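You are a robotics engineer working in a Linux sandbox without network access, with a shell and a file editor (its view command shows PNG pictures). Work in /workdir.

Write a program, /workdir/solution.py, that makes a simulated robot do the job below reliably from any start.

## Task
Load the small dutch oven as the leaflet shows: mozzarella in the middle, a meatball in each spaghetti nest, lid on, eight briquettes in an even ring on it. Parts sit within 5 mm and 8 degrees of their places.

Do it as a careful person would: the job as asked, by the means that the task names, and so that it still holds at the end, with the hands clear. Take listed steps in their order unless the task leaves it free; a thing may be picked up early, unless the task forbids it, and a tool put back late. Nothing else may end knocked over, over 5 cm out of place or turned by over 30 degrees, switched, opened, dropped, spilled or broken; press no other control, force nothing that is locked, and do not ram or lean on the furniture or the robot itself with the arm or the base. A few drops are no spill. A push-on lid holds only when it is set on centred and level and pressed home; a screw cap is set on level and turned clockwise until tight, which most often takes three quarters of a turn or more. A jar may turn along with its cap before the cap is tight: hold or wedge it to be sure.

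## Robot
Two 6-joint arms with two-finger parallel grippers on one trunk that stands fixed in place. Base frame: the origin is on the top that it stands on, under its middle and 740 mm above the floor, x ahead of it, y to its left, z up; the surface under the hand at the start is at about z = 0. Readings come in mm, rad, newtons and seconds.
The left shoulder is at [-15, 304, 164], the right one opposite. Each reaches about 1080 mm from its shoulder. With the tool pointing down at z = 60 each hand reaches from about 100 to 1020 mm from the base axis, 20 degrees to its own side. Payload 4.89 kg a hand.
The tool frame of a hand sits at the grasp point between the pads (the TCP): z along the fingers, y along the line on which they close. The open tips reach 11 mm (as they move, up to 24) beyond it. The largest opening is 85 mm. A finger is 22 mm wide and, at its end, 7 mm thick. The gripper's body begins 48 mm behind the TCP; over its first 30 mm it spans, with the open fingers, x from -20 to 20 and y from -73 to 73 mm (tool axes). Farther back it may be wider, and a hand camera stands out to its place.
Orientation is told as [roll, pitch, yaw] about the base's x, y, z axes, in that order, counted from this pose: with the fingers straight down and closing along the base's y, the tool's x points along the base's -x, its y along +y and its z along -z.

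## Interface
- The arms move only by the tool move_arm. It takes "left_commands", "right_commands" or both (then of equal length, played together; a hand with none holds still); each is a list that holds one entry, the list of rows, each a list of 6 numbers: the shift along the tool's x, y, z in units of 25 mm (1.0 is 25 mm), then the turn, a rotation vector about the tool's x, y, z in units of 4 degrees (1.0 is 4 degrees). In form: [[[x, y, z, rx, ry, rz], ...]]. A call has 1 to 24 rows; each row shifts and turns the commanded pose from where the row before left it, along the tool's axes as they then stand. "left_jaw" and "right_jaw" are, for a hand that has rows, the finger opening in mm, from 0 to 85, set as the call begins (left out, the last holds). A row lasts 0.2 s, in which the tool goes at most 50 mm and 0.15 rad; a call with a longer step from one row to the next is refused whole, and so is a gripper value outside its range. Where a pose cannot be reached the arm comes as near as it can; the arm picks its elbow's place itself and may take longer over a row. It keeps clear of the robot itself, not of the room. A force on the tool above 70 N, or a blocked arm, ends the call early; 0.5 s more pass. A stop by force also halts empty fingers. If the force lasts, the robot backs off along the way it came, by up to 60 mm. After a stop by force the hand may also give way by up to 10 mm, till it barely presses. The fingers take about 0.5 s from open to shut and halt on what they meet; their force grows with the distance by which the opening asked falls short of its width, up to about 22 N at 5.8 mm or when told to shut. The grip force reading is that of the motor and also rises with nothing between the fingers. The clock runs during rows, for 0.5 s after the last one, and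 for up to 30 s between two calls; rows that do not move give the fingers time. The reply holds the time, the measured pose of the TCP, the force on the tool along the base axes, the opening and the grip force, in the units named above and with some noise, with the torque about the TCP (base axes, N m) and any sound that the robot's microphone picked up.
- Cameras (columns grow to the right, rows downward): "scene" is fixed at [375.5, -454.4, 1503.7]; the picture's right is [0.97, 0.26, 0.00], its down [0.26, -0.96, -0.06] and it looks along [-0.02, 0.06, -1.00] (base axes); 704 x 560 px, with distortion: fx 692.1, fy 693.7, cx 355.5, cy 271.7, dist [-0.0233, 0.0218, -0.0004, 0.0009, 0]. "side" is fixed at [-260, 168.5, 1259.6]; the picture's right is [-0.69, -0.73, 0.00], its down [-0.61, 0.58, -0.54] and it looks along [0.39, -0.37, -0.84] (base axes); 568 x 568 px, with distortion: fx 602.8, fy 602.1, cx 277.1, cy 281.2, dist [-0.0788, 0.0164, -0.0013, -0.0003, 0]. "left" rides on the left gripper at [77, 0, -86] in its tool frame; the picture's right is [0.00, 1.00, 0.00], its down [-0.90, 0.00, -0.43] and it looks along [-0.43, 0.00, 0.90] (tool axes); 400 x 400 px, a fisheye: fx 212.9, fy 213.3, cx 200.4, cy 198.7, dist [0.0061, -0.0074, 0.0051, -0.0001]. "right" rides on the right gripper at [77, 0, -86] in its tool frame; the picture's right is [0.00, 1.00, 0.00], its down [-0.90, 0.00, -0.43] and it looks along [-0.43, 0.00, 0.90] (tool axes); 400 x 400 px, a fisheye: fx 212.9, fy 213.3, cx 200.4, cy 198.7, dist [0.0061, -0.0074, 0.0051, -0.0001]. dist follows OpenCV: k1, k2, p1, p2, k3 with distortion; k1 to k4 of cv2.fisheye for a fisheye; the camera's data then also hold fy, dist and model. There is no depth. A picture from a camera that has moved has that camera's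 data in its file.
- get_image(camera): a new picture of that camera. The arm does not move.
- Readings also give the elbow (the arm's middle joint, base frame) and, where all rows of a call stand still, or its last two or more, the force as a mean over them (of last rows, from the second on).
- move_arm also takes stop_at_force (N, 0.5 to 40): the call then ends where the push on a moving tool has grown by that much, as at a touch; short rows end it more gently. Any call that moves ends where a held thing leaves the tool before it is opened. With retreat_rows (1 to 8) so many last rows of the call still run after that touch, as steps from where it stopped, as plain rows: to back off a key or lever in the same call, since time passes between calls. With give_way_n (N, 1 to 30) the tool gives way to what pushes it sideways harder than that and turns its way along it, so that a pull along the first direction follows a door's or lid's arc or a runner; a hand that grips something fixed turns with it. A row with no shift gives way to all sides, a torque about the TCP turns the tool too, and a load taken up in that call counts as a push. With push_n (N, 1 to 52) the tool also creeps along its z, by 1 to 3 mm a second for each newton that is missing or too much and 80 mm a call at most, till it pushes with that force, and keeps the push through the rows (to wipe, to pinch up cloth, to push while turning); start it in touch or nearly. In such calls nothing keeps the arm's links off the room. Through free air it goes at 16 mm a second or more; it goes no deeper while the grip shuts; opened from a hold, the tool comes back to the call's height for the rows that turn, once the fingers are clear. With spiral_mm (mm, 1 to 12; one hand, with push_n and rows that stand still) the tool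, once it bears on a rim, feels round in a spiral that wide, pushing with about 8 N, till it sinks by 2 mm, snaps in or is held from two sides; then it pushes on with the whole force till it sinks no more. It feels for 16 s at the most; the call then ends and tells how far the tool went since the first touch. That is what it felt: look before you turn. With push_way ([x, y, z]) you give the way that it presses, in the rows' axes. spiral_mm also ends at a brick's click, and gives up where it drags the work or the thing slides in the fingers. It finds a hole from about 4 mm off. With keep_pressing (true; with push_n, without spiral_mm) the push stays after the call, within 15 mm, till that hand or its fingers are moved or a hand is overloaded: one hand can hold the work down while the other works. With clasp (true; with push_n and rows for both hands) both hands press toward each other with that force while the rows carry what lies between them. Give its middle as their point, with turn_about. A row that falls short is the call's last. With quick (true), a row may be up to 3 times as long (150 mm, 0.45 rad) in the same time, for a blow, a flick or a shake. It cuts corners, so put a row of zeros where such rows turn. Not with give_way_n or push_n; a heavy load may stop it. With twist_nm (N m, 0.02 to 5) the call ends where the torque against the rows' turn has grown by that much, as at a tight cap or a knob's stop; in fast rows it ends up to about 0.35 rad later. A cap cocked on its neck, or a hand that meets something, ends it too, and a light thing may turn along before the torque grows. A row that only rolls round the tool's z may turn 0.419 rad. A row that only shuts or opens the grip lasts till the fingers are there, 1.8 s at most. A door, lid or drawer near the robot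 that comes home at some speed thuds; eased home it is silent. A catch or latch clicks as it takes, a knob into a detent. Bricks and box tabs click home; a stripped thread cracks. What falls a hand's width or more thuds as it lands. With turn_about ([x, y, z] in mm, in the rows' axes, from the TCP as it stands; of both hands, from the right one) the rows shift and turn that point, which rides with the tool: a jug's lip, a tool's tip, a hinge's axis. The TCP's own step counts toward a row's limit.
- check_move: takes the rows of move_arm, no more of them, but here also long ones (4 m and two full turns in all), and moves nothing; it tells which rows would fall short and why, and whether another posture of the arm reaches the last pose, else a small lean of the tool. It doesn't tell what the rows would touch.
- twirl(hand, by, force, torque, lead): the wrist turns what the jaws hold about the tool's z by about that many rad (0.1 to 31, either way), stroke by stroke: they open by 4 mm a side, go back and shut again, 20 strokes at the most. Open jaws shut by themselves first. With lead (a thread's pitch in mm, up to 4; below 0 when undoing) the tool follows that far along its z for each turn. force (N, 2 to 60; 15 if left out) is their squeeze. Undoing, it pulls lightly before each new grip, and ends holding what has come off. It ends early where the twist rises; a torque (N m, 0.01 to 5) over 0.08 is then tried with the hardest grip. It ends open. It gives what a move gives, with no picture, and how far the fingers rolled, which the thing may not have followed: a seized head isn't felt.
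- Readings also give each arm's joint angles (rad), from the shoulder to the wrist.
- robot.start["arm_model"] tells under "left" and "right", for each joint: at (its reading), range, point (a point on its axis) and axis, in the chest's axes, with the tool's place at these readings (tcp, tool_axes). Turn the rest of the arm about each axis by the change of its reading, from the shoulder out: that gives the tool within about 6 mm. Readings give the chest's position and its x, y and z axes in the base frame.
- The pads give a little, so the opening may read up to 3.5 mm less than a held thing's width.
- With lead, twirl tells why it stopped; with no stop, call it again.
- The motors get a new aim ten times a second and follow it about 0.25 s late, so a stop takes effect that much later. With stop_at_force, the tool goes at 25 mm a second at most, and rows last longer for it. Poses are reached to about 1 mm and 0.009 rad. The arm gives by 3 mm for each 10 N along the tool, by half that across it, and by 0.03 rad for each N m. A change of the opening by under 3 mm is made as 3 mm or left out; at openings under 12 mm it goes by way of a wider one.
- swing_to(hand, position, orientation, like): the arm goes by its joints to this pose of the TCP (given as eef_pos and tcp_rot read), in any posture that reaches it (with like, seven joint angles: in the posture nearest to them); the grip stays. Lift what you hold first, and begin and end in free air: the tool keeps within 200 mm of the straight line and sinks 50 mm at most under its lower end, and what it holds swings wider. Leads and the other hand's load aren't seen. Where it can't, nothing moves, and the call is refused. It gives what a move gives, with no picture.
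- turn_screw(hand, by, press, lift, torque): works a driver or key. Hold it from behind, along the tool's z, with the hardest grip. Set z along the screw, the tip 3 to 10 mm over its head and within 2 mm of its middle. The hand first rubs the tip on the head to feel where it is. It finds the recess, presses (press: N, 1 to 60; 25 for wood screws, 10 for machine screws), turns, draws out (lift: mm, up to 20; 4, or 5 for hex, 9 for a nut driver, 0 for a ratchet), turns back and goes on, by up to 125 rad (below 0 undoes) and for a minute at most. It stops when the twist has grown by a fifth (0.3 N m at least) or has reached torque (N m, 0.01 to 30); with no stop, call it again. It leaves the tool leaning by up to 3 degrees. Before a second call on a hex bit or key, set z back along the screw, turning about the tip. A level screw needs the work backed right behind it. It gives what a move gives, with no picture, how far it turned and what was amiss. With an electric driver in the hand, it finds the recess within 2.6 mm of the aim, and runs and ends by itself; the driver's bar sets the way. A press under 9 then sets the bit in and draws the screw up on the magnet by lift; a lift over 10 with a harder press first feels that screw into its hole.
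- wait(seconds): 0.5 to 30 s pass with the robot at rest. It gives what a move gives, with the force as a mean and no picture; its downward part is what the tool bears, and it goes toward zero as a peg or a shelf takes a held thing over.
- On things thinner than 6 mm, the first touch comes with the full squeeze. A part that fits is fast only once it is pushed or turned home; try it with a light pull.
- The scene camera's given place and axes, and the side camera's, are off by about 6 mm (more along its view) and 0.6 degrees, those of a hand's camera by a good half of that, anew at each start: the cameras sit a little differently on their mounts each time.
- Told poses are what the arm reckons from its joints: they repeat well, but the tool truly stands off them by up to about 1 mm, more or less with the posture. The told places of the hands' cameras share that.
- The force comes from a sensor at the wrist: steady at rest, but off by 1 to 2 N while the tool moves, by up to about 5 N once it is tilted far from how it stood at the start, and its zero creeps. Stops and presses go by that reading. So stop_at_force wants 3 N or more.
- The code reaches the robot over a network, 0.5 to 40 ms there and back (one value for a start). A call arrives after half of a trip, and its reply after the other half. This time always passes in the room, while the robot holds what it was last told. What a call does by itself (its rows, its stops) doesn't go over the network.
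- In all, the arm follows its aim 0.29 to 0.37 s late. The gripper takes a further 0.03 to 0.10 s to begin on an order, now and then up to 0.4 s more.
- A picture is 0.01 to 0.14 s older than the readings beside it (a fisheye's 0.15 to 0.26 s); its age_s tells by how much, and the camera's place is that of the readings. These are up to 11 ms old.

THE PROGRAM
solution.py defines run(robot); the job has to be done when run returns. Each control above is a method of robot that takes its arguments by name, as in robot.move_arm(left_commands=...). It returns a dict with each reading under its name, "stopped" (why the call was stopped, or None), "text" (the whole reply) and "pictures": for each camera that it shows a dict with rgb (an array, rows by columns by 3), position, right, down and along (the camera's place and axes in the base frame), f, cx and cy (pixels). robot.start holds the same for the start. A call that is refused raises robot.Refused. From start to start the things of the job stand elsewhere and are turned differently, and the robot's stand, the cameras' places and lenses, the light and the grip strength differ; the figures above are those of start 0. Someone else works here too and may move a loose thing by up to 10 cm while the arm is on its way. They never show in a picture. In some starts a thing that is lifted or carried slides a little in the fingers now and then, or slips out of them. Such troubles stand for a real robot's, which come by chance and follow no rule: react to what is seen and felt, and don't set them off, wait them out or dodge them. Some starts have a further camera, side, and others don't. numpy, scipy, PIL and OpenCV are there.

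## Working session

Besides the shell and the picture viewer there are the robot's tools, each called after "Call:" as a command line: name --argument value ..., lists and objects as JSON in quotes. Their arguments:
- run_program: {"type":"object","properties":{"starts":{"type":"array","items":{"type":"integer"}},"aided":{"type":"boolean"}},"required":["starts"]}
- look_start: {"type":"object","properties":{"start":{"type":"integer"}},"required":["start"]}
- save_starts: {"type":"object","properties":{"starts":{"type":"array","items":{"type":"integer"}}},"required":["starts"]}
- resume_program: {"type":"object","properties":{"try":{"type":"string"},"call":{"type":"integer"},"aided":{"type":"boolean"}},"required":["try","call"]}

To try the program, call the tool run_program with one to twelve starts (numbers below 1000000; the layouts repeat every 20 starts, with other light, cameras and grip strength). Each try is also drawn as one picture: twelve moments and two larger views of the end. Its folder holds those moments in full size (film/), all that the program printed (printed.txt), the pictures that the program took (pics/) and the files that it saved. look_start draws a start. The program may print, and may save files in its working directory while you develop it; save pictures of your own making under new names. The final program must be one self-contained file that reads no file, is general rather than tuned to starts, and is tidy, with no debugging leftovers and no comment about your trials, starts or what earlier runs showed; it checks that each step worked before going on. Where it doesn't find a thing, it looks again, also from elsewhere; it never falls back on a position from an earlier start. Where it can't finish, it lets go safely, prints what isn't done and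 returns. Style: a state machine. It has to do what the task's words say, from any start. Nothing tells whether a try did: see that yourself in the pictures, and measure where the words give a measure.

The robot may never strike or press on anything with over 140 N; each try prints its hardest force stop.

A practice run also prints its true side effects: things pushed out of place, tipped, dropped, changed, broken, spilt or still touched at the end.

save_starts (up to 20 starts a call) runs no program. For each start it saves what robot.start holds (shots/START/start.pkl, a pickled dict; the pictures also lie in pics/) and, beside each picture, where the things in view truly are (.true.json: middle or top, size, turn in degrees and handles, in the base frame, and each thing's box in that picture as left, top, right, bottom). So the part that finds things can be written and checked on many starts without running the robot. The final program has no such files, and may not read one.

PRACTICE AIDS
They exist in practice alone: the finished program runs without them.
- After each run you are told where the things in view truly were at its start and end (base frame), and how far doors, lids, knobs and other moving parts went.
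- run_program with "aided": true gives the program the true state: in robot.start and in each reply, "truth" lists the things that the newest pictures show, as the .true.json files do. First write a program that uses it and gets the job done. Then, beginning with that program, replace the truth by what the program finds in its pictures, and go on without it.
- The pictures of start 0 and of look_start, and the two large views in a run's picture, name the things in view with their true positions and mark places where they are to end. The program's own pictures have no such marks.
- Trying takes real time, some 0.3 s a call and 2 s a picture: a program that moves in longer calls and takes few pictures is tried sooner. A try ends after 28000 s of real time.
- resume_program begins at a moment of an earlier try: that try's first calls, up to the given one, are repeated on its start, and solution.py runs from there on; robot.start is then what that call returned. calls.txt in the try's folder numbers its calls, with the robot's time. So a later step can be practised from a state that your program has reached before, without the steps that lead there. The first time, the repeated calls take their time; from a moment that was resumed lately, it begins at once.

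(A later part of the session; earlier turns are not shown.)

```bash
cd /workdir/dev; ls -la; cat build.sh; wc -l p_*.py
```

```text
total 568
drwxr-xr-x  3 agent agent  4096 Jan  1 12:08 .
drwxr-xr-x 12 agent agent  4096 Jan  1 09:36 ..
-rw-r--r--  1 agent agent   176 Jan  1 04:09 M13.npy
-rwxr-xr-x  1 agent agent   352 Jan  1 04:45 build.sh
drwxr-xr-x  2 agent agent  4096 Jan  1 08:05 cache
-rw-r--r--  1 agent agent   254 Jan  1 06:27 ed.py
-rw-r--r--  1 agent agent  1676 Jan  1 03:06 explore_head.py
-rw-r--r--  1 agent agent  8081 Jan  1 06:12 fake.py
-rw-r--r--  1 agent agent   720 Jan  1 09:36 g1.py
-rw-r--r--  1 agent agent   626 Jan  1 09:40 g2.py
-rw-r--r--  1 agent agent   468 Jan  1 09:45 g3.py
-rw-r--r--  1 agent agent   690 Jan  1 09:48 g4.py
-rw-r--r--  1 agent agent   786 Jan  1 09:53 g5.py
-rw-r--r--  1 agent agent  3730 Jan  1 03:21 geo.py
-rw-r--r--  1 agent agent  1736 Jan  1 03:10 leaf.py
-rw-r--r--  1 agent agent   152 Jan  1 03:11 leafx.npy
-rw-r--r--  1 agent agent  1212 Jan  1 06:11 lib.py
-rw-r--r--  1 agent agent   224 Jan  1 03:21 m005.npy
-rw-r--r--  1 agent agent   949 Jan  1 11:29 m1.py
-rw-r--r--  1 agent agent  1443 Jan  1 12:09 m2.py
-rw-r--r--  1 agent agent   566 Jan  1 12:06 m3.py
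-rw-r--r--  1 agent agent  2577 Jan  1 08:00 mounts.pkl
-rw-r--r--  1 agent agent  1660 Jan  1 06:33 o1.txt
-rw-r--r--  1 agent agent  1419 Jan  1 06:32 o2.txt
-rw-r--r--  1 agent agent  5577 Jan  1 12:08 p_arm.py
-rw-r--r--  1 agent agent  2754 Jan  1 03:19 p_dbg.py
-rw-r--r--  1 agent agent 17848 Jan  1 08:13 p_find.py
-rw-r--r--  1 agent agent  2214 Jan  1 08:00 p_head.py
-rw-r--r--  1 agent agent 24518 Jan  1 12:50 p_job.py
-rw-r--r--  1 agent agent  3768 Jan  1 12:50 p_kit.py
-rw-r--r--  1 agent agent 16353 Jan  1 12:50 p_move.py
-rw-r--r--  1 agent agent  5971 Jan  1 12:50 p_room.py
-rw-r--r--  1 agent agent  6529 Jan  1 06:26 p_view.py
-rw-r--r--  1 agent agent  3260 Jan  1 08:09 replay.py
-rw-r--r--  1 agent agent 24332 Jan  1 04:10 rooms.pkl
-rw-r--r--  1 agent agent  1314 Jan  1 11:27 score.py
-rw-r--r--  1 agent agent 88559 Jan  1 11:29 sol_025.py
-rw-r--r--  1 agent agent   897 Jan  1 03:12 t1.py
-rw-r--r--  1 agent agent  1072 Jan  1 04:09 t10.py
-rw-r--r--  1 agent agent   913 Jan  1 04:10 t11.py
-rw-r--r--  1 agent agent  1780 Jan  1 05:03 t12.py
-rw-r--r--  1 agent agent   612 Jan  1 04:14 t13.py
-rw-r--r--  1 agent agent  1553 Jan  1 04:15 t14.py
-rw-r--r--  1 agent agent   957 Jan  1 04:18 t15.py
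-rw-r--r--  1 agent agent   566 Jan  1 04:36 t16.py
-rw-r--r--  1 agent agent   500 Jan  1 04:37 t17.py
-rw-r--r--  1 agent agent  1020 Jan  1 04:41 t18.py
-rw-r--r--  1 agent agent   731 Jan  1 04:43 t19.py
-rw-r--r--  1 agent agent  2561 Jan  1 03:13 t2.py
-rw-r--r--  1 agent agent   389 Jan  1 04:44 t20.py
-rw-r--r--  1 agent agent   390 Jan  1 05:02 t21.py
-rw-r--r--  1 agent agent   375 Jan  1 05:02 t22.py
-rw-r--r--  1 agent agent   406 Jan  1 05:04 t23.py
-rw-r--r--  1 agent agent   300 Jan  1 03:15 t3.py
-rw-r--r--  1 agent agent   994 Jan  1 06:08 t30.py
-rw-r--r--  1 agent agent   958 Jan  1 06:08 t31.py
-rw-r--r--  1 agent agent   699 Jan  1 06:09 t32.py
-rw-r--r--  1 agent agent  1157 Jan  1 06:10 t33.py
-rw-r--r--  1 agent agent   627 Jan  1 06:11 t34.py
-rw-r--r--  1 agent agent   729 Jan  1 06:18 t35.py
-rw-r--r--  1 agent agent  1421 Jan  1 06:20 t36.py
-rw-r--r--  1 agent agent  1089 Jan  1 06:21 t37.py
-rw-r--r--  1 agent agent  1665 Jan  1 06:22 t38.py
-rw-r--r--  1 agent agent  2635 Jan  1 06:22 t39.py
-rw-r--r--  1 agent agent  1626 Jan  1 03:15 t4.py
-rw-r--r--  1 agent agent   947 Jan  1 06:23 t40.py
-rw-r--r--  1 agent agent   712 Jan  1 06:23 t41.py
-rw-r--r--  1 agent agent  1634 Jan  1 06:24 t42.py
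-rw-r--r--  1 agent agent   140 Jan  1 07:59 t43.py
-rw-r--r--  1 agent agent  1198 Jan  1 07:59 t44.py
-rw-r--r--  1 agent agent  1577 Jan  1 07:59 t45.py
-rw-r--r--  1 agent agent   666 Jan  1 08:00 t46.py
-rw-r--r--  1 agent agent   558 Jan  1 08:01 t47.py
-rw-r--r--  1 agent agent  1580 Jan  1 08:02 t48.py
-rw-r--r--  1 agent agent  3889 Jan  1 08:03 t49.py
-rw-r--r--  1 agent agent  2278 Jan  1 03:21 t5.py
-rw-r--r--  1 agent agent  2828 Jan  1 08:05 t50.py
-rw-r--r--  1 agent agent   957 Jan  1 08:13 t51.py
-rw-r--r--  1 agent agent   785 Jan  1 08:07 t52.py
-rw-r--r--  1 agent agent  1789 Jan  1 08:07 t53.py
-rw-r--r--  1 agent agent   975 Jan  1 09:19 t54.py
-rw-r--r--  1 agent agent  1030 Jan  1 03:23 t6.py
-rw-r--r--  1 agent agent   358 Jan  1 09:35 t60.py
-rw-r--r--  1 agent agent   260 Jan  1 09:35 t61.py
-rw-r--r--  1 agent agent  1093 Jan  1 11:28 t62.py
-rw-r--r--  1 agent agent   523 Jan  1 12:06 t63.py
-rw-r--r--  1 agent agent  1429 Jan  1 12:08 t64.py
-rw-r--r--  1 agent agent  2073 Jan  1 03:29 t7.py
-rw-r--r--  1 agent agent  1368 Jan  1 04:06 t8.py
-rw-r--r--  1 agent agent   927 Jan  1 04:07 t9.py
-rw-r--r--  1 agent agent  6251 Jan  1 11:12 tail.py
-rwxr-xr-x  1 agent agent   126 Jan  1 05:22 tr.sh
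-rw-r--r--  1 agent agent  1368 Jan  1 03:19 x1.py
-rw-r--r--  1 agent agent  1266 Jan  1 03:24 x2.py
-rw-r--r--  1 agent agent  1166 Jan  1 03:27 x3.py
-rw-r--r--  1 agent agent  3118 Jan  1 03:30 x4.py
-rwxr-xr-x  1 agent agent   130 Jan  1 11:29 xb.sh
-rw-r--r--  1 agent agent   465 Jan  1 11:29 xhead.py
#!/bin/bash
# build.sh [cheat flags | -]  : with an argument adds the dev tail
cd /workdir/dev
cat p_head.py p_view.py p_kit.py p_find.py p_arm.py p_room.py p_move.py p_job.py > /workdir/solution.py
if [ -n "$1" ]; then sed "s/__CHEAT__/'$1'/" tail.py >> /workdir/solution.py; fi
python -m py_compile /workdir/solution.py && wc -l /workdir/solution.py
   93 p_arm.py
   40 p_dbg.py
  339 p_find.py
   69 p_head.py
  497 p_job.py
   89 p_kit.py
  282 p_move.py
  110 p_room.py
  133 p_view.py
 1652 total
```

```bash
cd /workdir/dev; cat p_head.py p_view.py p_kit.py
```

```text
"""Loads the small dutch oven: mozzarella, nests, meatballs, lid and a ring of briquettes.

Lengths are in mm and angles in rad, in the robot's base frame. A pose is
[x, y, z, yaw, lean]: the jaws always close level, and the wrist leans towards the yaw.
"""
import math
from collections import Counter
from dataclasses import dataclass, field, replace
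from enum import Enum, auto
from functools import cached_property
from itertools import islice

import cv2
import numpy as np
from scipy import ndimage
from scipy.optimize import least_squares
from scipy.spatial.transform import Rotation

DEG = math.pi / 180
UP = np.array([0.0, 0.0, 1.0])
TOOL_DOWN = np.diag([-1.0, 1.0, -1.0])
CAMERA_IN_TOOL = np.array([77.0, 0.0, -86.0])

# Sizes of the kit. The lid's heights count from its underside.
RIM_RADIUS, RIM_Z, SAUCE_RADIUS, SAUCE_Z, EAR_REACH, EAR_Z = 103.8, 104.1, 87.8, 33.4, 128.0, 95.0
LID_RADIUS, LID_FACE, LID_EDGE, LID_TOP, LID_SEAT = 107.0, 11.2, 22.5, 51.0, 99.0
BAR_LENGTH, BAR_WIDTH = 50.0, 13.0
PAGE_WIDTH, PAGE_HEIGHT, PAGE_LEAN = 420.0, 297.0, 30 * DEG
TRAY_Z, NEST_FLOOR = 4.0, 11.5

# The leaflet's plan.
NEST_RING, BRIQUETTE_RING = 52.3, 71.3


def wrap(angle, period=2 * math.pi):
    return (angle + period / 2) % period - period / 2


def heading(angle):
    """Level unit vector(s) at an angle about the base's z."""
    return np.stack([np.cos(angle), np.sin(angle), np.zeros_like(angle, float)], -1)


def length(vectors):
    return np.sqrt(np.sum(np.square(vectors), -1))


def apart(points, others):
    """Distance in plan."""
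    return length(np.asarray(points)[..., :2] - np.asarray(others)[..., :2])


def at_height(point, z):
    return np.array([point[0], point[1], z], float)


def tool_axes(poses):
    """The tool's x, y and z as the columns of a matrix."""
    ahead, lean = heading(poses[..., 3]), poses[..., 4, None]
    return np.stack([UP * np.sin(lean) - ahead * np.cos(lean),
                     heading(poses[..., 3] + math.pi / 2),
                     -UP * np.cos(lean) - ahead * np.sin(lean)], -1)


def tip_reach(opening):
    """How far the finger tips reach beyond the TCP."""
    return 24.3 - 57.15 * (1 - math.sqrt(1 - ((opening / 2 - 5.7) / 57.15) ** 2))


# ---------------------------------------------------------------- cameras

class View:
    """A picture with its camera. For a hand's camera, opening is that of the fingers."""

    def __init__(self, picture, opening=None, mount=np.zeros(6)):
        self.rgb = cv2.GaussianBlur(picture["rgb"].astype(np.float32), (0, 0), 0.7)
        left, _, right = np.linalg.svd(np.array([picture[k] for k in ("right", "down", "along")]).T)
        self.told = np.array(picture["position"], float), left @ right
        self.focal = np.array([picture["f"], picture.get("fy", picture["f"])])
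        self.middle = np.array([picture["cx"], picture["cy"]])
        self.dist = np.array(picture.get("dist", np.zeros(5)), float)
        self.fisheye = picture.get("model") == "fisheye"
        self.remount(mount)
        self.clear = np.zeros(self.rgb.shape[:2], np.uint8)
        self.clear[4:-4, 4:-4] = 1
        if opening is not None:
            self.hide_gripper(opening)

    def remount(self, mount):
        """Corrects the told place by a shift and a turn in the camera's own axes."""
        place, axes = self.told
        self.place = place + axes @ mount[:3]
        self.axes = axes @ Rotation.from_rotvec(mount[3:]).as_matrix()

    def hide_gripper(self, opening):
        rows, columns = np.indices(self.clear.shape)
        self.clear[np.hypot(columns - self.middle[0], rows - self.middle[1]) > 228] = 0
        tilt = math.atan2(0.43, 0.90)
        turn = np.array([[0, -math.cos(tilt), -math.sin(tilt)], [1, 0, 0],
                         [0, -math.sin(tilt), math.cos(tilt)]])
        half, tip = opening / 2, tip_reach(opening)
        finger = [(12, half - 1.5, tip + 2), (12, half + 9, tip + 2), (12, half + 16, tip - 22),
                  (12, half + 16, tip - 45), (12, half - 1.5, tip - 45)]
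        linkage = [(20, half - 1.5, tip - 43), (20, half + 28, tip - 40), (20, half + 52, tip - 66),
                   (20, 110, -85), (20, 0, -85)]
        body = [(20, 0, -52), (20, 60, -52), (20, 60, -110), (20, 0, -110)]
        for outline in (finger, linkage, body):
            for side in (-1, 1):
                corners = np.array([(x * way, y * side, z) for x, y, z in outline for way in (-1, 1)])
                pixels = self.lens((corners - CAMERA_IN_TOOL) @ turn)
                cv2.fillConvexPoly(self.clear, cv2.convexHull(pixels.round().astype(np.int32)), 0)

    def lens(self, points):
        """Pixels of points in the camera's axes."""
        if self.fisheye:
            radius = length(points[..., :2]) + 1e-9
            angle = np.arctan2(radius, points[..., 2])
            bent = angle * np.polyval([*self.dist[3::-1], 1], angle ** 2)
            return points[..., :2] * (bent / radius)[..., None] * self.focal + self.middle
        k1, k2, p1, p2, k3 = self.dist
        x, y = np.moveaxis(points[..., :2] / np.maximum(points[..., 2:], 1.0), -1, 0).clip(-1.2, 1.2)
        square = x * x + y * y
        gain = np.polyval([k3, k2, k1, 1], square)
        return np.stack([x * gain + 2 * p1 * x * y + p2 * (square + 2 * x * x),
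                         y * gain + 2 * p2 * x * y + p1 * (square + 2 * y * y)], -1) * self.focal + self.middle

    def project(self, points):
        return self.lens((points - self.place) @ self.axes)

    def rays(self, pixels):
        """Unit lines of sight through the pixels of a hand's camera."""
        flat = (pixels - self.middle) / self.focal
        bent = angle = length(flat) + 1e-9
        for _ in range(5):
            angle = bent / np.polyval([*self.dist[3::-1], 1], angle ** 2)
        return np.concatenate([flat * (np.sin(angle) / bent)[..., None], np.cos(angle)[..., None]], -1) @ self.axes.T

    def sample(self, image, points):
        """The image's values at a 2D array of points, and which of these are in clear sight."""
        pixels = self.project(points).astype(np.float32)
        return (cv2.remap(image, pixels, None, cv2.INTER_CUBIC),
                cv2.remap(self.clear, pixels, None, cv2.INTER_NEAREST) > 0)

    @cached_property
    def grey(self):
        return self.rgb.mean(2)

    @cached_property
    def shade(self):
        return np.log(self.grey + 8)

    @cached_property
    def white(self):
        """The grey level of the bright things in view."""
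        return np.percentile(self.grey[self.clear > 0], 90)

    @cached_property
    def red(self):
        return self.tint(1, -1, 0)

    @cached_property
    def green(self):
        return self.tint(0, 1, -1)

    def tint(self, *weights):
        """A difference of colour channels, free of brightness and of the camera's colour cast."""
        tint = self.rgb @ np.float32(weights) / (3 * self.grey + 20)
        return tint - np.median(tint[(self.clear > 0) & (np.ptp(self.rgb, axis=2) < 0.2 * self.grey + 2)])

    def sees(self, point):
        return self.sample(self.clear, point[None, None])[1].item()


def level_grid(centre, half_x, half_y, step):
    """Points of a level patch; rows run along x and columns along y."""
    x, y = np.meshgrid(np.arange(-half_x, half_x + 1e-6, step), np.arange(-half_y, half_y + 1e-6, step),
                       indexing="ij")
    return centre + np.stack([x, y, np.zeros_like(x)], -1)


def disc_mean(values, seen, inner, outer, step):
    """Mean of the seen values in a ring round each cell, and the share of the ring that is seen."""
    span = np.arange(-math.ceil(outer / step), math.ceil(outer / step) + 1) * step
    radius = np.hypot(*np.meshgrid(span, span))
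    kernel = ((radius >= inner) & (radius <= outer)).astype(np.float32)
    total, share = (cv2.filter2D(image.astype(np.float32), -1, kernel / kernel.sum(), borderType=cv2.BORDER_CONSTANT)
                    for image in (values * seen, seen))
    return total / np.maximum(share, 0.02), share


def trace(view, image, points, outward, reach):
    """How far out from each point the image rises most steeply, how steeply, and if that is in sight."""
    step = max(0.25, reach / 24)
    offsets = np.arange(-reach, reach + 1e-6, step)
    values, seen = view.sample(image, points[:, None] + outward[:, None] * offsets[:, None])
    slope = ndimage.gaussian_filter(values, (1, 2), order=(0, 1), mode=("wrap", "nearest")) / step
    best, rows = slope[:, 1:-1].argmax(1) + 1, np.arange(len(points))
    before, peak, after = (slope[rows, best + shift] for shift in (-1, 0, 1))
    fine = (before - after) / np.minimum(2 * (before - 2 * peak + after), -1e-9)
    return offsets[best] + step * fine.clip(-1, 1), peak, seen.all(1)


# ---------------------------------------------------------------- the kit

@dataclass(frozen=True)
class Grip:
    """One way to take a thing, with the openings to come with, to ask for and to let go with."""
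    turns: tuple  # yaws of the hand against the thing's
    width: float
    opened: float
    shut: float
    released: float
    soft: bool = False  # the thing dents, so the opening to ask for is only where the feeling begins


@dataclass(frozen=True)
class Kind:
    name: str
    radius: float
    height: float
    grip_z: float         # the pads hold it this far above its underside ...
    bite: float           # ... and the tips reach this far past that point
    grips: tuple
    profile: tuple = ()   # (radius, z) of the edges that can make its outline
    colour: tuple = None  # red less green and green less blue, where it has a colour
    period: float = 0.0   # it looks the same after this turn; 0 if it is round
    lean: float = 25 * DEG  # a lean of the wrist beyond this is unwelcome


def rounded(radius, height, power):
    """The profile of a body that bulges like a ball (power 2) or a pillow."""
    return tuple((radius * (1 - abs(share) ** power) ** (1 / power), height * (1 + share) / 2)
                 for share in np.linspace(-0.9, 0.9, 19))


def grips(turns, width, shut, soft=False):
    """The grips for a small part: one with room to spare, and one for tight places."""
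    return (Grip(turns, width, width + 10, shut, width + 4.5, soft),
            Grip(turns, width, width + 5, shut, width + 4, soft))


ANY_TURN = tuple(np.arange(0, 360, 15) * DEG)
SQUARE_TURNS = tuple(np.arange(0, 360, 90) * DEG)
MOZZARELLA = Kind("mozzarella", 18, 22, 16, 6, grips(ANY_TURN, 36, 35, soft=True), ((16.6, 2), (17.5, 5), (17.5, 19)))
NEST = Kind("nest", 27, 26, 18, 7, grips(ANY_TURN, 53, 47), ((25.4, 2.5), (26.5, 13), (24.8, 23.5)), (0.077, 0.129))
# The fingers don't fit into a nest, so a meatball is held with their very tips and nearly upright.
MEATBALL = Kind("meatball", 14.5, 27, 13.5, 0.5, grips(ANY_TURN, 29, 25), rounded(14.5, 24, 2), (0.13, 0.066), lean=10 * DEG)
BRIQUETTE = Kind("briquette", 22, 26, 13, 4, grips(SQUARE_TURNS, 40.5, 35), rounded(21.2, 24, 2.6), period=math.pi / 2)
LID = Kind("lid", LID_RADIUS, LID_TOP, 45, 16, (Grip(SQUARE_TURNS[::2], BAR_WIDTH, 34, 0, 30),
                                                Grip(SQUARE_TURNS[1::2], BAR_LENGTH, 68, 0, 64)), period=math.pi)
FOOD = (MOZZARELLA, NEST, MEATBALL)


@dataclass(eq=False)
class Spot:
    """Where a thing stands or is to stand: the middle of its underside, and its turn."""
    place: np.ndarray
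    yaw: float = 0.0
    kind: Kind = None
    brim: float = 0.0  # the finger tips have to stay above this
    axis: np.ndarray = field(default_factory=UP.copy)
    match: float = 1.0  # the share of its outline that showed in the picture

    @property
    def tilt(self):
        return math.acos(np.clip(self.axis[2], -1, 1))

    @property
    def overturned(self):
        return self.axis[2] < 0

    @property
    def middle(self):
        return self.place + UP * self.kind.height / 2


def grip_poses(spot, grip, turns, leans):
    """Poses that hold a thing on a spot, for all pairs of turn and lean."""
    poses = np.zeros((len(turns), len(leans), 5))
    poses[..., 3], poses[..., 4] = spot.yaw + np.array(turns)[:, None], leans
    poses[..., :3] = (spot.place + UP * spot.kind.grip_z
                      - tool_axes(poses)[..., 2] * (tip_reach(grip.width) - spot.kind.bite))
    lowest = poses[..., 2] - tip_reach(grip.width) * np.cos(leans) - 11 * abs(np.sin(leans))
    poses[..., 2] += np.maximum(spot.brim - lowest, 0)
    return poses


def raised(poses, height):
    return poses + np.array([0, 0, height, 0, 0])
```

```bash
cd /workdir/dev; cat p_find.py p_arm.py
```

```text
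# ---------------------------------------------------------------- finding the large things

TABLE_MIDDLE, TABLE_HALF = np.array([350.0, 0.0, 0.0]), (450, 1000)


def find_oven(views):
    """Rough place of the oven, from the red disc of its sauce; None if it doesn't show."""
    step = 5.0
    grid = level_grid(at_height(TABLE_MIDDLE, SAUCE_Z), *TABLE_HALF, step)
    score = np.zeros(grid.shape[:2])
    for view in views:
        tint, seen = view.sample(cv2.GaussianBlur(view.red, (0, 0), 1), grid)
        red = tint > 0.085
        inside, share = disc_mean(red, seen, 0, SAUCE_RADIUS - 6, step)
        outside, _ = disc_mean(red, seen, SAUCE_RADIUS + 12, SAUCE_RADIUS + 40, step)
        score += np.maximum(inside * share - outside, 0) ** 2
    score = ndimage.gaussian_filter(score, 2)
    best = np.unravel_index(score.argmax(), score.shape)
    return at_height(grid[best], 0) if score[best] > 0.4 ** 2 else None


def page_axes(yaw):
    """The leaflet's directions: to its reader's left, up the page and out of its face."""
    ahead = heading(yaw)
    return (heading(yaw + math.pi / 2), ahead * math.sin(PAGE_LEAN) + UP * math.cos(PAGE_LEAN),
            UP * math.sin(PAGE_LEAN) - ahead * math.cos(PAGE_LEAN))


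def find_leaflet(view, oven):
    """The leaflet behind the oven, from the blank margin of its page; None if it doesn't show."""
    along = np.linspace(-0.48, 0.48, 30) * PAGE_WIDTH
    upward = np.linspace(0.03, 0.7, 15) * PAGE_HEIGHT
    border = np.array([(u, 0, 0, 1) for u in along]
                      + [(way * PAGE_WIDTH / 2, v, -way, 0) for v in upward for way in (-1, 1)])
    yellow = cv2.GaussianBlur(view.tint(0.5, 0.5, -1), (0, 0), 0.7)

    def best(middle, half, step, yaws):
        places = level_grid(middle, *half, step).reshape(-1, 1, 3)
        found = []
        for yaw in yaws:
            axes = np.array(page_axes(yaw)[:2])
            (inner, seen), (outer, also) = (
                view.sample(yellow, places + (border[:, :2] + way * step * border[:, 2:]) @ axes) for way in (1, -1))
            score = (np.tanh((inner - outer) / 0.02) * (seen & also)).sum(1) / ((seen & also).sum(1) + 30)
            found.append((score.max(), yaw, places[score.argmax(), 0]))
        return max(found, key=lambda entry: entry[0])

    _, yaw, place = best(oven + [180, 0, 0], (110, 350), 10, np.arange(-16, 17, 4) * DEG)
    score, yaw, place = best(place, (12, 20), 4, yaw + np.arange(-3, 4) * DEG)
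    return Spot(place, yaw) if score > 0.25 else None


@dataclass(frozen=True)
class Ring:
    """A circular edge, across which the feature rises outwards by at least `slope` a mm."""
    radius: float
    z: float
    feature: callable
    slope: float
    hidden_from: float  # a camera this far out on a side doesn't see the edge there


AROUND = heading(np.arange(0, 360, 3) * DEG)
OVEN_RINGS = (Ring(SAUCE_RADIUS, SAUCE_Z, lambda view: view.rgb[..., 1] - view.rgb[..., 0], 0.8, 100),
              Ring(RIM_RADIUS, RIM_Z, lambda view: view.grey, 1.5, 90))
LID_RINGS = (Ring(99.2, LID_FACE, lambda view: -view.grey, 1.0, 70),
             Ring(104.6, LID_EDGE, lambda view: view.grey, 1.5, 70))
MOUNT_LEEWAY = np.array([3, 3, 3, 0.4 * DEG, 0.4 * DEG, 0.4 * DEG])


def soften(misses):
    """Takes the weight off large misses."""
    return misses / np.sqrt((np.hypot(1, misses / 0.4) + 1) / 2)


def fit_rings(views, rings, rough, free=(1, 1, 0, 0, 0), calibrate=False):
    """Fits a round thing to its edges; None if they aren't there.

    Gives its place, its axis and the cameras' mount. `free` tells which of x, y, z and the
    two tilts may change.
    """
    leeway = np.r_[np.multiply(free, [40, 40, 15, 0.15, 0.15]), MOUNT_LEEWAY * calibrate]
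    images = [[ring.feature(view) for ring in rings] for view in views]

    def unpack(trial):
        values = np.zeros(11)
        values[leeway > 0] = trial * leeway[leeway > 0]
        return rough + values[:3], Rotation.from_rotvec([*values[3:5], 0]).as_matrix(), values[5:]

    def misses(trial):
        place, axes, mount = unpack(trial)
        found = []
        for view, ring, pixels in edges:
            if calibrate:
                view.remount(mount)
            centre, rays = place + ring.z * axes[:, 2], view.rays(pixels)
            hits = view.place + rays * ((centre - view.place) @ axes[:, 2] / (rays @ axes[:, 2]))[:, None]
            found.append(length(hits - centre) - ring.radius)
        return found

    fit = np.zeros(np.count_nonzero(leeway))
    for reach in (16, 6, 3):
        place, axes, _ = unpack(fit)
        outward, edges, in_sight = AROUND @ axes.T, [], []
        for view, features in zip(views, images):
            for ring, image in zip(rings, features):
                circle = place + ring.z * axes[:, 2] + ring.radius * outward
                offset, slope, seen = trace(view, image, circle, outward, reach)
                seen &= outward @ (view.place - place) < ring.hidden_from
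                in_sight.append(seen.sum())
                edges.append((view, ring, view.project(circle + offset[:, None] * outward)[seen & (slope > ring.slope)]))
        fit = least_squares(lambda trial: np.r_[soften(np.concatenate(misses(trial))), trial], fit).x
    hits, in_sight = np.reshape([[np.sum(abs(miss) < 1) for miss in misses(fit)], in_sight], (2, len(views), -1))
    shown = np.all(hits.sum(1) > np.maximum(0.32 * in_sight.sum(1), 16)) and np.all(hits >= 0.12 * in_sight)
    return unpack(fit) if shown else None


def find_ears(views, centre):
    """The oven's turn: the direction, away from the robot, that is square to its ears."""
    angles = np.arange(0, 360, 0.5) * DEG
    points = at_height(centre, EAR_Z) + heading(angles) * np.linspace(EAR_REACH - 14, EAR_REACH - 7, 5)[:, None, None]
    outside = at_height(centre, EAR_Z) + heading(angles) * np.linspace(EAR_REACH + 4, EAR_REACH + 9, 3)[:, None, None]
    flank, tip, half_width = 0, 0, 24
    for view in views:
        (ear, seen), (beyond, also) = view.sample(view.shade, points), view.sample(view.shade, outside)
        ear, seen = ear.mean(0), seen.all(0)
        rise = np.tanh(ndimage.gaussian_filter1d(ear, 1.5, order=1, mode="wrap") / 0.1) * ndimage.minimum_filter1d(seen, 7)
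        flank = flank + ndimage.gaussian_filter1d(np.roll(rise, -half_width) - np.roll(rise, half_width), 2, mode="wrap")
        tip = tip + ndimage.uniform_filter1d(np.tanh((beyond.mean(0) - ear) / 0.3) * seen * also.all(0), 30, mode="wrap")
    score = (flank + tip).reshape(2, -1).sum(0)
    near = score.argmax() + np.arange(-10, 11)
    weights = np.maximum(flank.reshape(2, -1).sum(0).take(near, mode="wrap"), 0) ** 2 + 1e-9
    return wrap(np.average(near, weights=weights) * 0.5 * DEG - math.pi / 2, math.pi)


def outline_match(view, image, grid, step, points, normals, noise):
    """For each cell of a level grid, how well the image's slopes point out of an outline round it."""
    values, seen = view.sample(image, grid)
    seen = ndimage.binary_erosion(seen, iterations=2).astype(np.float32)
    slopes = np.array([ndimage.gaussian_filter(values, 1.2, order=order) / step for order in ((1, 0), (0, 1))])
    slopes *= seen / np.sqrt(np.sum(slopes ** 2, 0) + noise ** 2)
    cells = np.round(points[:, :2] / step).astype(int)
    half, sums = abs(cells).max(), []
    for layer, weights in ((slopes[0], normals[:, 0]), (slopes[1], normals[:, 1]), (seen, 1.0)):
        kernel = np.zeros((2 * half + 1,) * 2, np.float32)
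        np.add.at(kernel, tuple(cells.T + half), weights / len(cells))
        sums.append(cv2.filter2D(layer, -1, kernel, borderType=cv2.BORDER_CONSTANT))
    return (sums[0] + sums[1]) / np.maximum(sums[2], 0.7)


def peaks(score, grid, step, spacing, least):
    """The cells that are best within a spacing, best first."""
    top = (score == ndimage.maximum_filter(score, 2 * round(spacing / step) + 1)) & (score > least)
    return grid[top][np.argsort(-score[top])]


def spot_lids(view, centre, reach):
    """Rough places, best first, of what may be the lid on the level of a centre."""
    step = 3.0
    grid = level_grid(centre + UP * LID_EDGE, reach + LID_RADIUS, reach + LID_RADIUS, step)
    score = outline_match(view, view.shade, grid, step, AROUND * LID_RINGS[1].radius, AROUND, 0.03)
    return [place - UP * LID_EDGE for place in peaks(score, grid, step, 60, 0.4) if apart(place, centre) < reach]


def find_bar(views, place, axes):
    """The direction of the lid's handle, from the long edges of its bar and from its posts."""
    angles = np.arange(0, 180, 0.5) * DEG
    along, across = heading(angles)[:, None] @ axes.T, heading(angles + math.pi / 2)[:, None] @ axes.T
    middle = place + axes[:, 2] * (LID_TOP - 1.5) + along * np.linspace(-20, 20, 15)[:, None]
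    score = 0
    for view in views:
        bands, seen = zip(*(view.sample(view.shade, middle + across * shift) for shift in np.arange(-12, 12.1, 0.5)))
        seen = np.array(seen[1:]) & np.array(seen[:-1])
        score = score + np.sum(((np.diff(bands, axis=0) * seen).sum(2) / (seen.sum(2) + 3)) ** 2, 0)
    score = ndimage.gaussian_filter1d(score, 2, mode="wrap")
    return angles[score.argmax()]


def fit_lid(views, rough):
    """The lid near a rough place, or None. It counts as level unless it fits only with a tilt;
    then it is given the place under its handle."""
    fit = fit_rings(views, LID_RINGS, rough, (1, 1, 1, 0, 0)) or fit_rings(views, LID_RINGS, rough, (1, 1, 1, 1, 1))
    if fit is None:
        return None
    place, axes, _ = fit
    place[2] = next((level for level in (0, LID_SEAT) if abs(place[2] - level) < 2), place[2])
    lid = Spot(place + (axes[:, 2] - UP) * LID.grip_z, find_bar(views, place, axes), LID, axis=axes[:, 2])
    return None if top_colour(views[0], lid, 0.3, 0.6)[0] > 0.05 else lid


# ---------------------------------------------------------------- finding the small parts

def unlike(view, kind):
    """An image that is low on a kind of part and rises at its outline."""
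    if kind.colour:
        return np.hypot(view.red - kind.colour[0], view.green - kind.colour[1]) * 5
    return -15 * view.green - 0.7 * view.shade if kind is MOZZARELLA else view.shade


def plan_outline(kind, yaw):
    """A part's outline of radius 1, seen from above, and its outward normals."""
    power, way = 3.0 if kind.period else 2.0, AROUND[::2]
    points = way / np.sum(abs(way) ** power, 1, keepdims=True) ** (1 / power)
    normals = np.sign(points) * abs(points) ** (power - 1)
    turn = Rotation.from_rotvec(UP * yaw)
    return turn.apply(points), turn.apply(normals / length(normals)[:, None])


def silhouette(view, spot):
    """The points of a part that make its outline in a view, and their outward normals."""
    outline, normals = plan_outline(spot.kind, spot.yaw)
    radii, heights = np.array(spot.kind.profile).T
    points = spot.place + outline[:, None] * radii[:, None] + UP * heights[:, None]
    spread = np.sum((points - view.place) * normals[:, None], -1) / (view.place[2] - points[..., 2])
    return points[np.arange(len(points)), spread.argmax(1)], normals


def spot_parts(view, kind, centre, reach):
    """Rough spots, best first, of what may be parts of a kind on the level of a centre."""
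    radius, z = max(kind.profile)
    step, image = 1.5, unlike(view, kind)
    grid = level_grid(centre + UP * z, reach + radius, reach + radius, step)
    yaws = np.arange(0, kind.period or 1e-3, 15 * DEG)
    scores = np.array([outline_match(view, image, grid, step, points * radius, normals, 0.012)
                       for points, normals in (plan_outline(kind, yaw) for yaw in yaws)])
    cells = peaks(scores.max(0), np.moveaxis(np.indices(grid.shape[:2]), 0, -1), step, radius * 0.8, 0.42)
    return [Spot(grid[row, column] - UP * z, yaws[scores[:, row, column].argmax()], kind)
            for row, column in cells[:30] if apart(grid[row, column], centre) < reach]


def fit_part(views, rough):
    """Fits a part to its outline, and with two views its height as well; None if it isn't one."""
    kind, spot = rough.kind, replace(rough)
    sink, least = (3, 0.5) if len(views) > 1 else (0.01, 0.62 if kind.colour else 0.76)
    images = [unlike(view, kind) for view in views]
    for reach in (6, 4, 2.5, 2.5):
        terms, offsets, trust = [], [], []
        for view, image in zip(views, images):
            points, normals = silhouette(view, spot)
            offset, slope, seen = trace(view, image, points, normals, reach)
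            rise = np.sum((points - view.place) * normals, 1) / (view.place[2] - points[:, 2])
            turn = np.cross(points - spot.place, normals)[:, 2]
            terms.append(np.c_[normals[:, :2], rise, turn, np.ones(len(rise))][seen])
            offsets.append(offset[seen])
            trust.append(np.clip(slope[seen] / 0.03 - 0.2, 0, 1))
        counts = [len(offset) for offset in offsets]
        if min(counts) < 8 or counts[0] < 22:
            return None
        terms, offsets, trust = np.concatenate(terms), np.concatenate(offsets), np.concatenate(trust)
        prior = np.diag((2 / np.array([30, 30, sink, 1, 0.6])) ** 2)
        pull = prior @ [0, 0, rough.place[2] - spot.place[2], 0, 0]
        change = np.zeros(5)
        for softness in (reach, 2, 1, 0.7, 0.7):
            weights = trust / (1 + ((offsets - terms @ change) / softness) ** 2)
            change = np.linalg.solve(terms.T * weights @ terms + prior, terms.T * weights @ offsets + pull)
        spot.place, spot.yaw = spot.place + change[:3], spot.yaw + change[3]
    hits = trust * (abs(offsets - terms @ change) < 1.0)
    spot.match = min(share.mean() for share in np.split(hits, np.cumsum(counts)[:-1]))
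    if spot.match < least or not looks_like(views[0], spot):
        return None
    spot.axis = -UP if kind is NEST and shows_underside(views[0], spot) else UP
    return spot


def top_colour(view, spot, inner, outer):
    """Median red, green and grey in a ring on a part's top, between shares of its radius."""
    top = spot.place + UP * spot.kind.height * 0.9 + AROUND * spot.kind.radius * np.linspace(inner, outer, 3)[:, None, None]
    values, seen = zip(*(view.sample(image, top) for image in (view.red, view.green, view.grey)))
    return [np.median(value[seen[0]]) if seen[0].mean() > 0.3 else math.nan for value in values]


def shows_underside(view, nest):
    """Whether a nest is bright in its middle, where it has a dark hollow if it stands upright."""
    (_, green, middle), (_, _, wall) = top_colour(view, nest, 0.1, 0.45), top_colour(view, nest, 0.75, 0.85)
    return middle > 0.8 * wall and green > 0.11


def looks_like(view, spot):
    """Whether a spot has the looks of its kind."""
    kind = spot.kind
    red, green, grey = top_colour(view, spot, *((0.75, 0.85) if kind is NEST else (0.25, 0.55)))
    if kind.colour:
        return math.hypot(red - kind.colour[0], green - kind.colour[1]) < (0.06 if kind is NEST else 0.04)
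    light = grey / view.white
    return abs(red) < 0.03 and abs(green - 0.005) < 0.035 and (light > 0.85 if kind is MOZZARELLA else light < 0.8)


class Mottling:
    """The pattern on the briquettes' faces. It is learnt from those on the tray, and finds them
    on the lid, against which their outlines hardly show."""
    RADIUS = 15
    DISC = length(level_grid(np.zeros(3), RADIUS, RADIUS, 1)) <= RADIUS
    YAWS = np.arange(0, 360, 3) * DEG

    def __init__(self):
        self.faces = []  # for each face that was seen, the patches that show it

    @staticmethod
    def speckles(view, centre, half, yaw=0.0):
        """The fine detail on the tops of briquettes round a place, in cells of a mm, and the cells' places."""
        grid = centre + level_grid(np.zeros(3), half + 6, half + 6, 1) @ Rotation.from_rotvec(-UP * yaw).as_matrix()
        shade, seen = view.sample(view.shade, grid + UP * (BRIQUETTE.height - 3))
        detail = ndimage.gaussian_filter(shade, 0.6) - ndimage.gaussian_filter(shade, 2)
        return (np.tanh(detail / 0.04) * seen)[6:-6, 6:-6], grid[6:-6, 6:-6]

    def learn(self, view, spot):
        patch = self.speckles(view, spot.place, self.RADIUS, spot.yaw)[0]
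        pairs = [(face, np.rot90(patch, turn)) for face in self.faces for turn in range(4)]
        likeness = [np.corrcoef(np.mean(face, 0)[self.DISC], turned[self.DISC])[0, 1] for face, turned in pairs]
        if max(likeness, default=0) > 0.25:
            face, turned = pairs[np.argmax(likeness)]
            face.append(turned)
        else:
            self.faces.append([patch])

    def scores(self, image, face):
        """For each yaw and cell, how well a face fits the image there."""
        pattern = np.mean(face, 0)
        pattern = pattern - pattern[self.DISC].mean()
        own = np.sum(pattern[self.DISC] ** 2)
        energy = cv2.filter2D(image ** 2, -1, self.DISC.astype(np.float32))
        return np.array([cv2.filter2D(image, -1, ndimage.rotate(pattern, yaw / DEG, reshape=False) * self.DISC)
                         for yaw in self.YAWS]) / np.sqrt(own * (energy + own))

    def find(self, view, centre, reach):
        """The briquettes on the level of a centre."""
        image, grid = self.speckles(view, centre, reach + self.RADIUS)
        found = []
        for face in sorted(self.faces, key=len, reverse=True):
            scores = self.scores(image, face)
            for place in peaks(scores.max(0), grid, 1, 20, 0.44):
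                near = apart(grid, place) < 3
                weights = np.maximum(scores[:, near] - scores[:, near].max() + 0.05, 0)
                if apart(place, centre) < reach and all(apart(place, spot.place) > 30 for spot in found):
                    found.append(Spot(np.average(grid[near], 0, weights.sum(0)),
                                      np.angle(weights.sum(1) @ np.exp(1j * self.YAWS)), match=scores[:, near].max()))
        return found


# ---------------------------------------------------------------- the arms' geometry

UPPER_ARM, FOREARM, WRIST_SIDE, WRIST_LINK, WRIST_TO_TCP = 425.0, 392.0, 134.0, 100.0, 242.0
DRUM_OFFSET, DRUM_RADIUS = 132.0, 87.0


def hand_balls(opening):
    """Balls [x, y, z, radius] in the tool's axes that cover the gripper and its camera."""
    half, tip = opening / 2, tip_reach(opening)
    body = [[0, 0, -z, 42] for z in (92, 125, 165)] + [[80, 0, -92, 21], [86, 0, -106, 24], [60, 0, -125, 18]]
    finger = [[0, 36 + half * 0.38, -66, 22], [0, half + 18, tip - 57, 15], [0, 18, -68, 24], [0, half + 8, tip - 34, 12]]
    for across, out, back, radius in (((-9, 9), 25.7, 50, 7), ((-13, 13), 7.7, 44.5, 7),
                                      ((-4, 4), 6, 21, 7), ((-7.5, 0, 7.5), 3.5, 3.5, 3.5)):
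        finger += [[x, half + out, tip - back, radius] for x in across]
    return np.array(body + [[x, side * y, z, radius] for x, y, z, radius in finger for side in (-1, 1)], float)


def load_balls(kind):
    """Balls, from the TCP and along the base's axes, that cover a thing in the hand."""
    if kind is LID:
        return np.array([[*(way[:2] * 95), -41, 13] for way in AROUND[::5]] + [[0, 0, -41, 13]])
    return np.array([[0.0, 0, -15, 22]] if kind else np.zeros((0, 4)))


def gap_between(balls, others):
    """Smallest gap, for each pose, between two sets of balls."""
    balls, others = balls.astype(np.float32)[:, :, None], others.astype(np.float32)[:, None]
    square = sum((balls[..., axis] - others[..., axis]) ** 2 for axis in range(3))
    return (np.sqrt(square) - balls[..., 3] - others[..., 3]).min((1, 2))


class Chain:
    """Inverse kinematics of one arm, and the balls that cover its links."""

    def __init__(self, shoulder):
        self.shoulder = shoulder
        self.sign = 1.0 if shoulder[1] < 0 else -1.0

    def to_polar(self, poses):
        """[swivel, reach and height of the wrist, yaw against the swivel, lean]."""
        wrist = poses[..., :3] - WRIST_TO_TCP * tool_axes(poses)[..., 2] - self.shoulder
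        reach = np.sqrt(np.maximum(length(wrist[..., :2]) ** 2 - WRIST_SIDE ** 2, 1.0))
        swivel = wrap(np.arctan2(wrist[..., 1], wrist[..., 0]) - self.sign * np.arctan2(WRIST_SIDE, reach))
        return np.stack([swivel, reach, wrist[..., 2], wrap(poses[..., 3] - swivel), poses[..., 4]], -1)

    def from_polar(self, polar):
        swivel = polar[..., 0]
        wrist = (self.shoulder + heading(swivel) * polar[..., 1, None] + UP * polar[..., 2, None]
                 + heading(swivel + self.sign * math.pi / 2) * WRIST_SIDE)
        poses = np.concatenate([wrist, (swivel + polar[..., 3])[..., None], polar[..., 4:]], -1)
        poses[..., :3] += WRIST_TO_TCP * tool_axes(poses)[..., 2]
        return poses

    def posture(self, poses, tool, load):
        """For each pose the balls of the links and those of the tool and its load, and how far the
        arm is, in mm or like measure, from the limits of the joints and from meeting itself."""
        axes, polar = tool_axes(poses), self.to_polar(poses)
        out, side = heading(polar[:, 0]), heading(polar[:, 0] + self.sign * math.pi / 2)
        wrist = poses[:, :3] - WRIST_TO_TCP * axes[..., 2]
        link = self.sign * np.cross(axes[..., 2], side)
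        spread = length(link)
        link = link / np.maximum(spread, 1e-6)[:, None]
        fore_end = wrist - WRIST_LINK * link - WRIST_SIDE * side
        far, high = np.sum((fore_end - self.shoulder) * out, -1), fore_end[:, 2] - self.shoulder[2]
        span = np.hypot(far, high)
        inner = (UPPER_ARM ** 2 + span ** 2 - FOREARM ** 2) / (2 * UPPER_ARM * span)
        lift = np.arctan2(far, high) - np.arccos(np.clip(inner, -1, 1))
        elbow = self.shoulder + UPPER_ARM * (out * np.sin(lift)[:, None] + UP * np.cos(lift)[:, None])
        roll = np.arctan2(np.sum(axes[..., 2] * np.cross(-link, axes[..., 0]), -1), np.sum(-link * axes[..., 0], -1))
        fore = fore_end - elbow
        bend = wrap(np.arctan2(np.sum(fore * out, -1), fore[:, 2])
                    + np.arctan2(link[:, 2], np.sum(link * out, -1)) - 1.8)

        def rod(start, end, radius, count):
            centres = start[:, None] + (end - start)[:, None] * np.linspace(0, 1, count)[:, None]
            return np.concatenate([centres, np.full((len(poses), count, 1), radius)], -1)

        top = np.broadcast_to(self.shoulder, elbow.shape)
        column = rod(top - 130 * UP, top, 75, 3)
        upper = rod(top + DRUM_OFFSET * side, elbow + DRUM_OFFSET * side, DRUM_RADIUS, 10)
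        forearm = rod(elbow + 7 * side, fore_end + 7 * side, 48, 10)
        wrists = np.concatenate([rod(fore_end, fore_end + 127 * side, 48, 4), rod(wrist - 125 * link, wrist, 48, 3),
                                 rod(wrist - 26 * axes[..., 2], wrist + 36 * axes[..., 2], 46, 2)], 1)
        hand = np.concatenate([poses[:, None, :3] + np.einsum("nij,kj->nki", axes, tool[:, :3]),
                               np.broadcast_to(tool[:, 3:], (len(poses), len(tool), 1))], -1)
        hand = np.concatenate([hand, poses[:, None, :4] * [1, 1, 1, 0] + load], 1)
        root = np.concatenate([column, upper], 1)
        ease = np.min([gap_between(wrists, root), gap_between(hand, root) - 18, gap_between(hand, forearm) - 12,
                       span - 150, (800 - span) / 2, polar[:, 1] - 140, 150 * (lift + 1.5), 150 * (spread - 0.3),
                       150 * (2.8 - abs(polar[:, 0])), 150 * (2.95 - abs(roll)), 150 * (2.8 - abs(bend))], 0)
        return np.concatenate([root, forearm, wrists], 1), hand, ease
```

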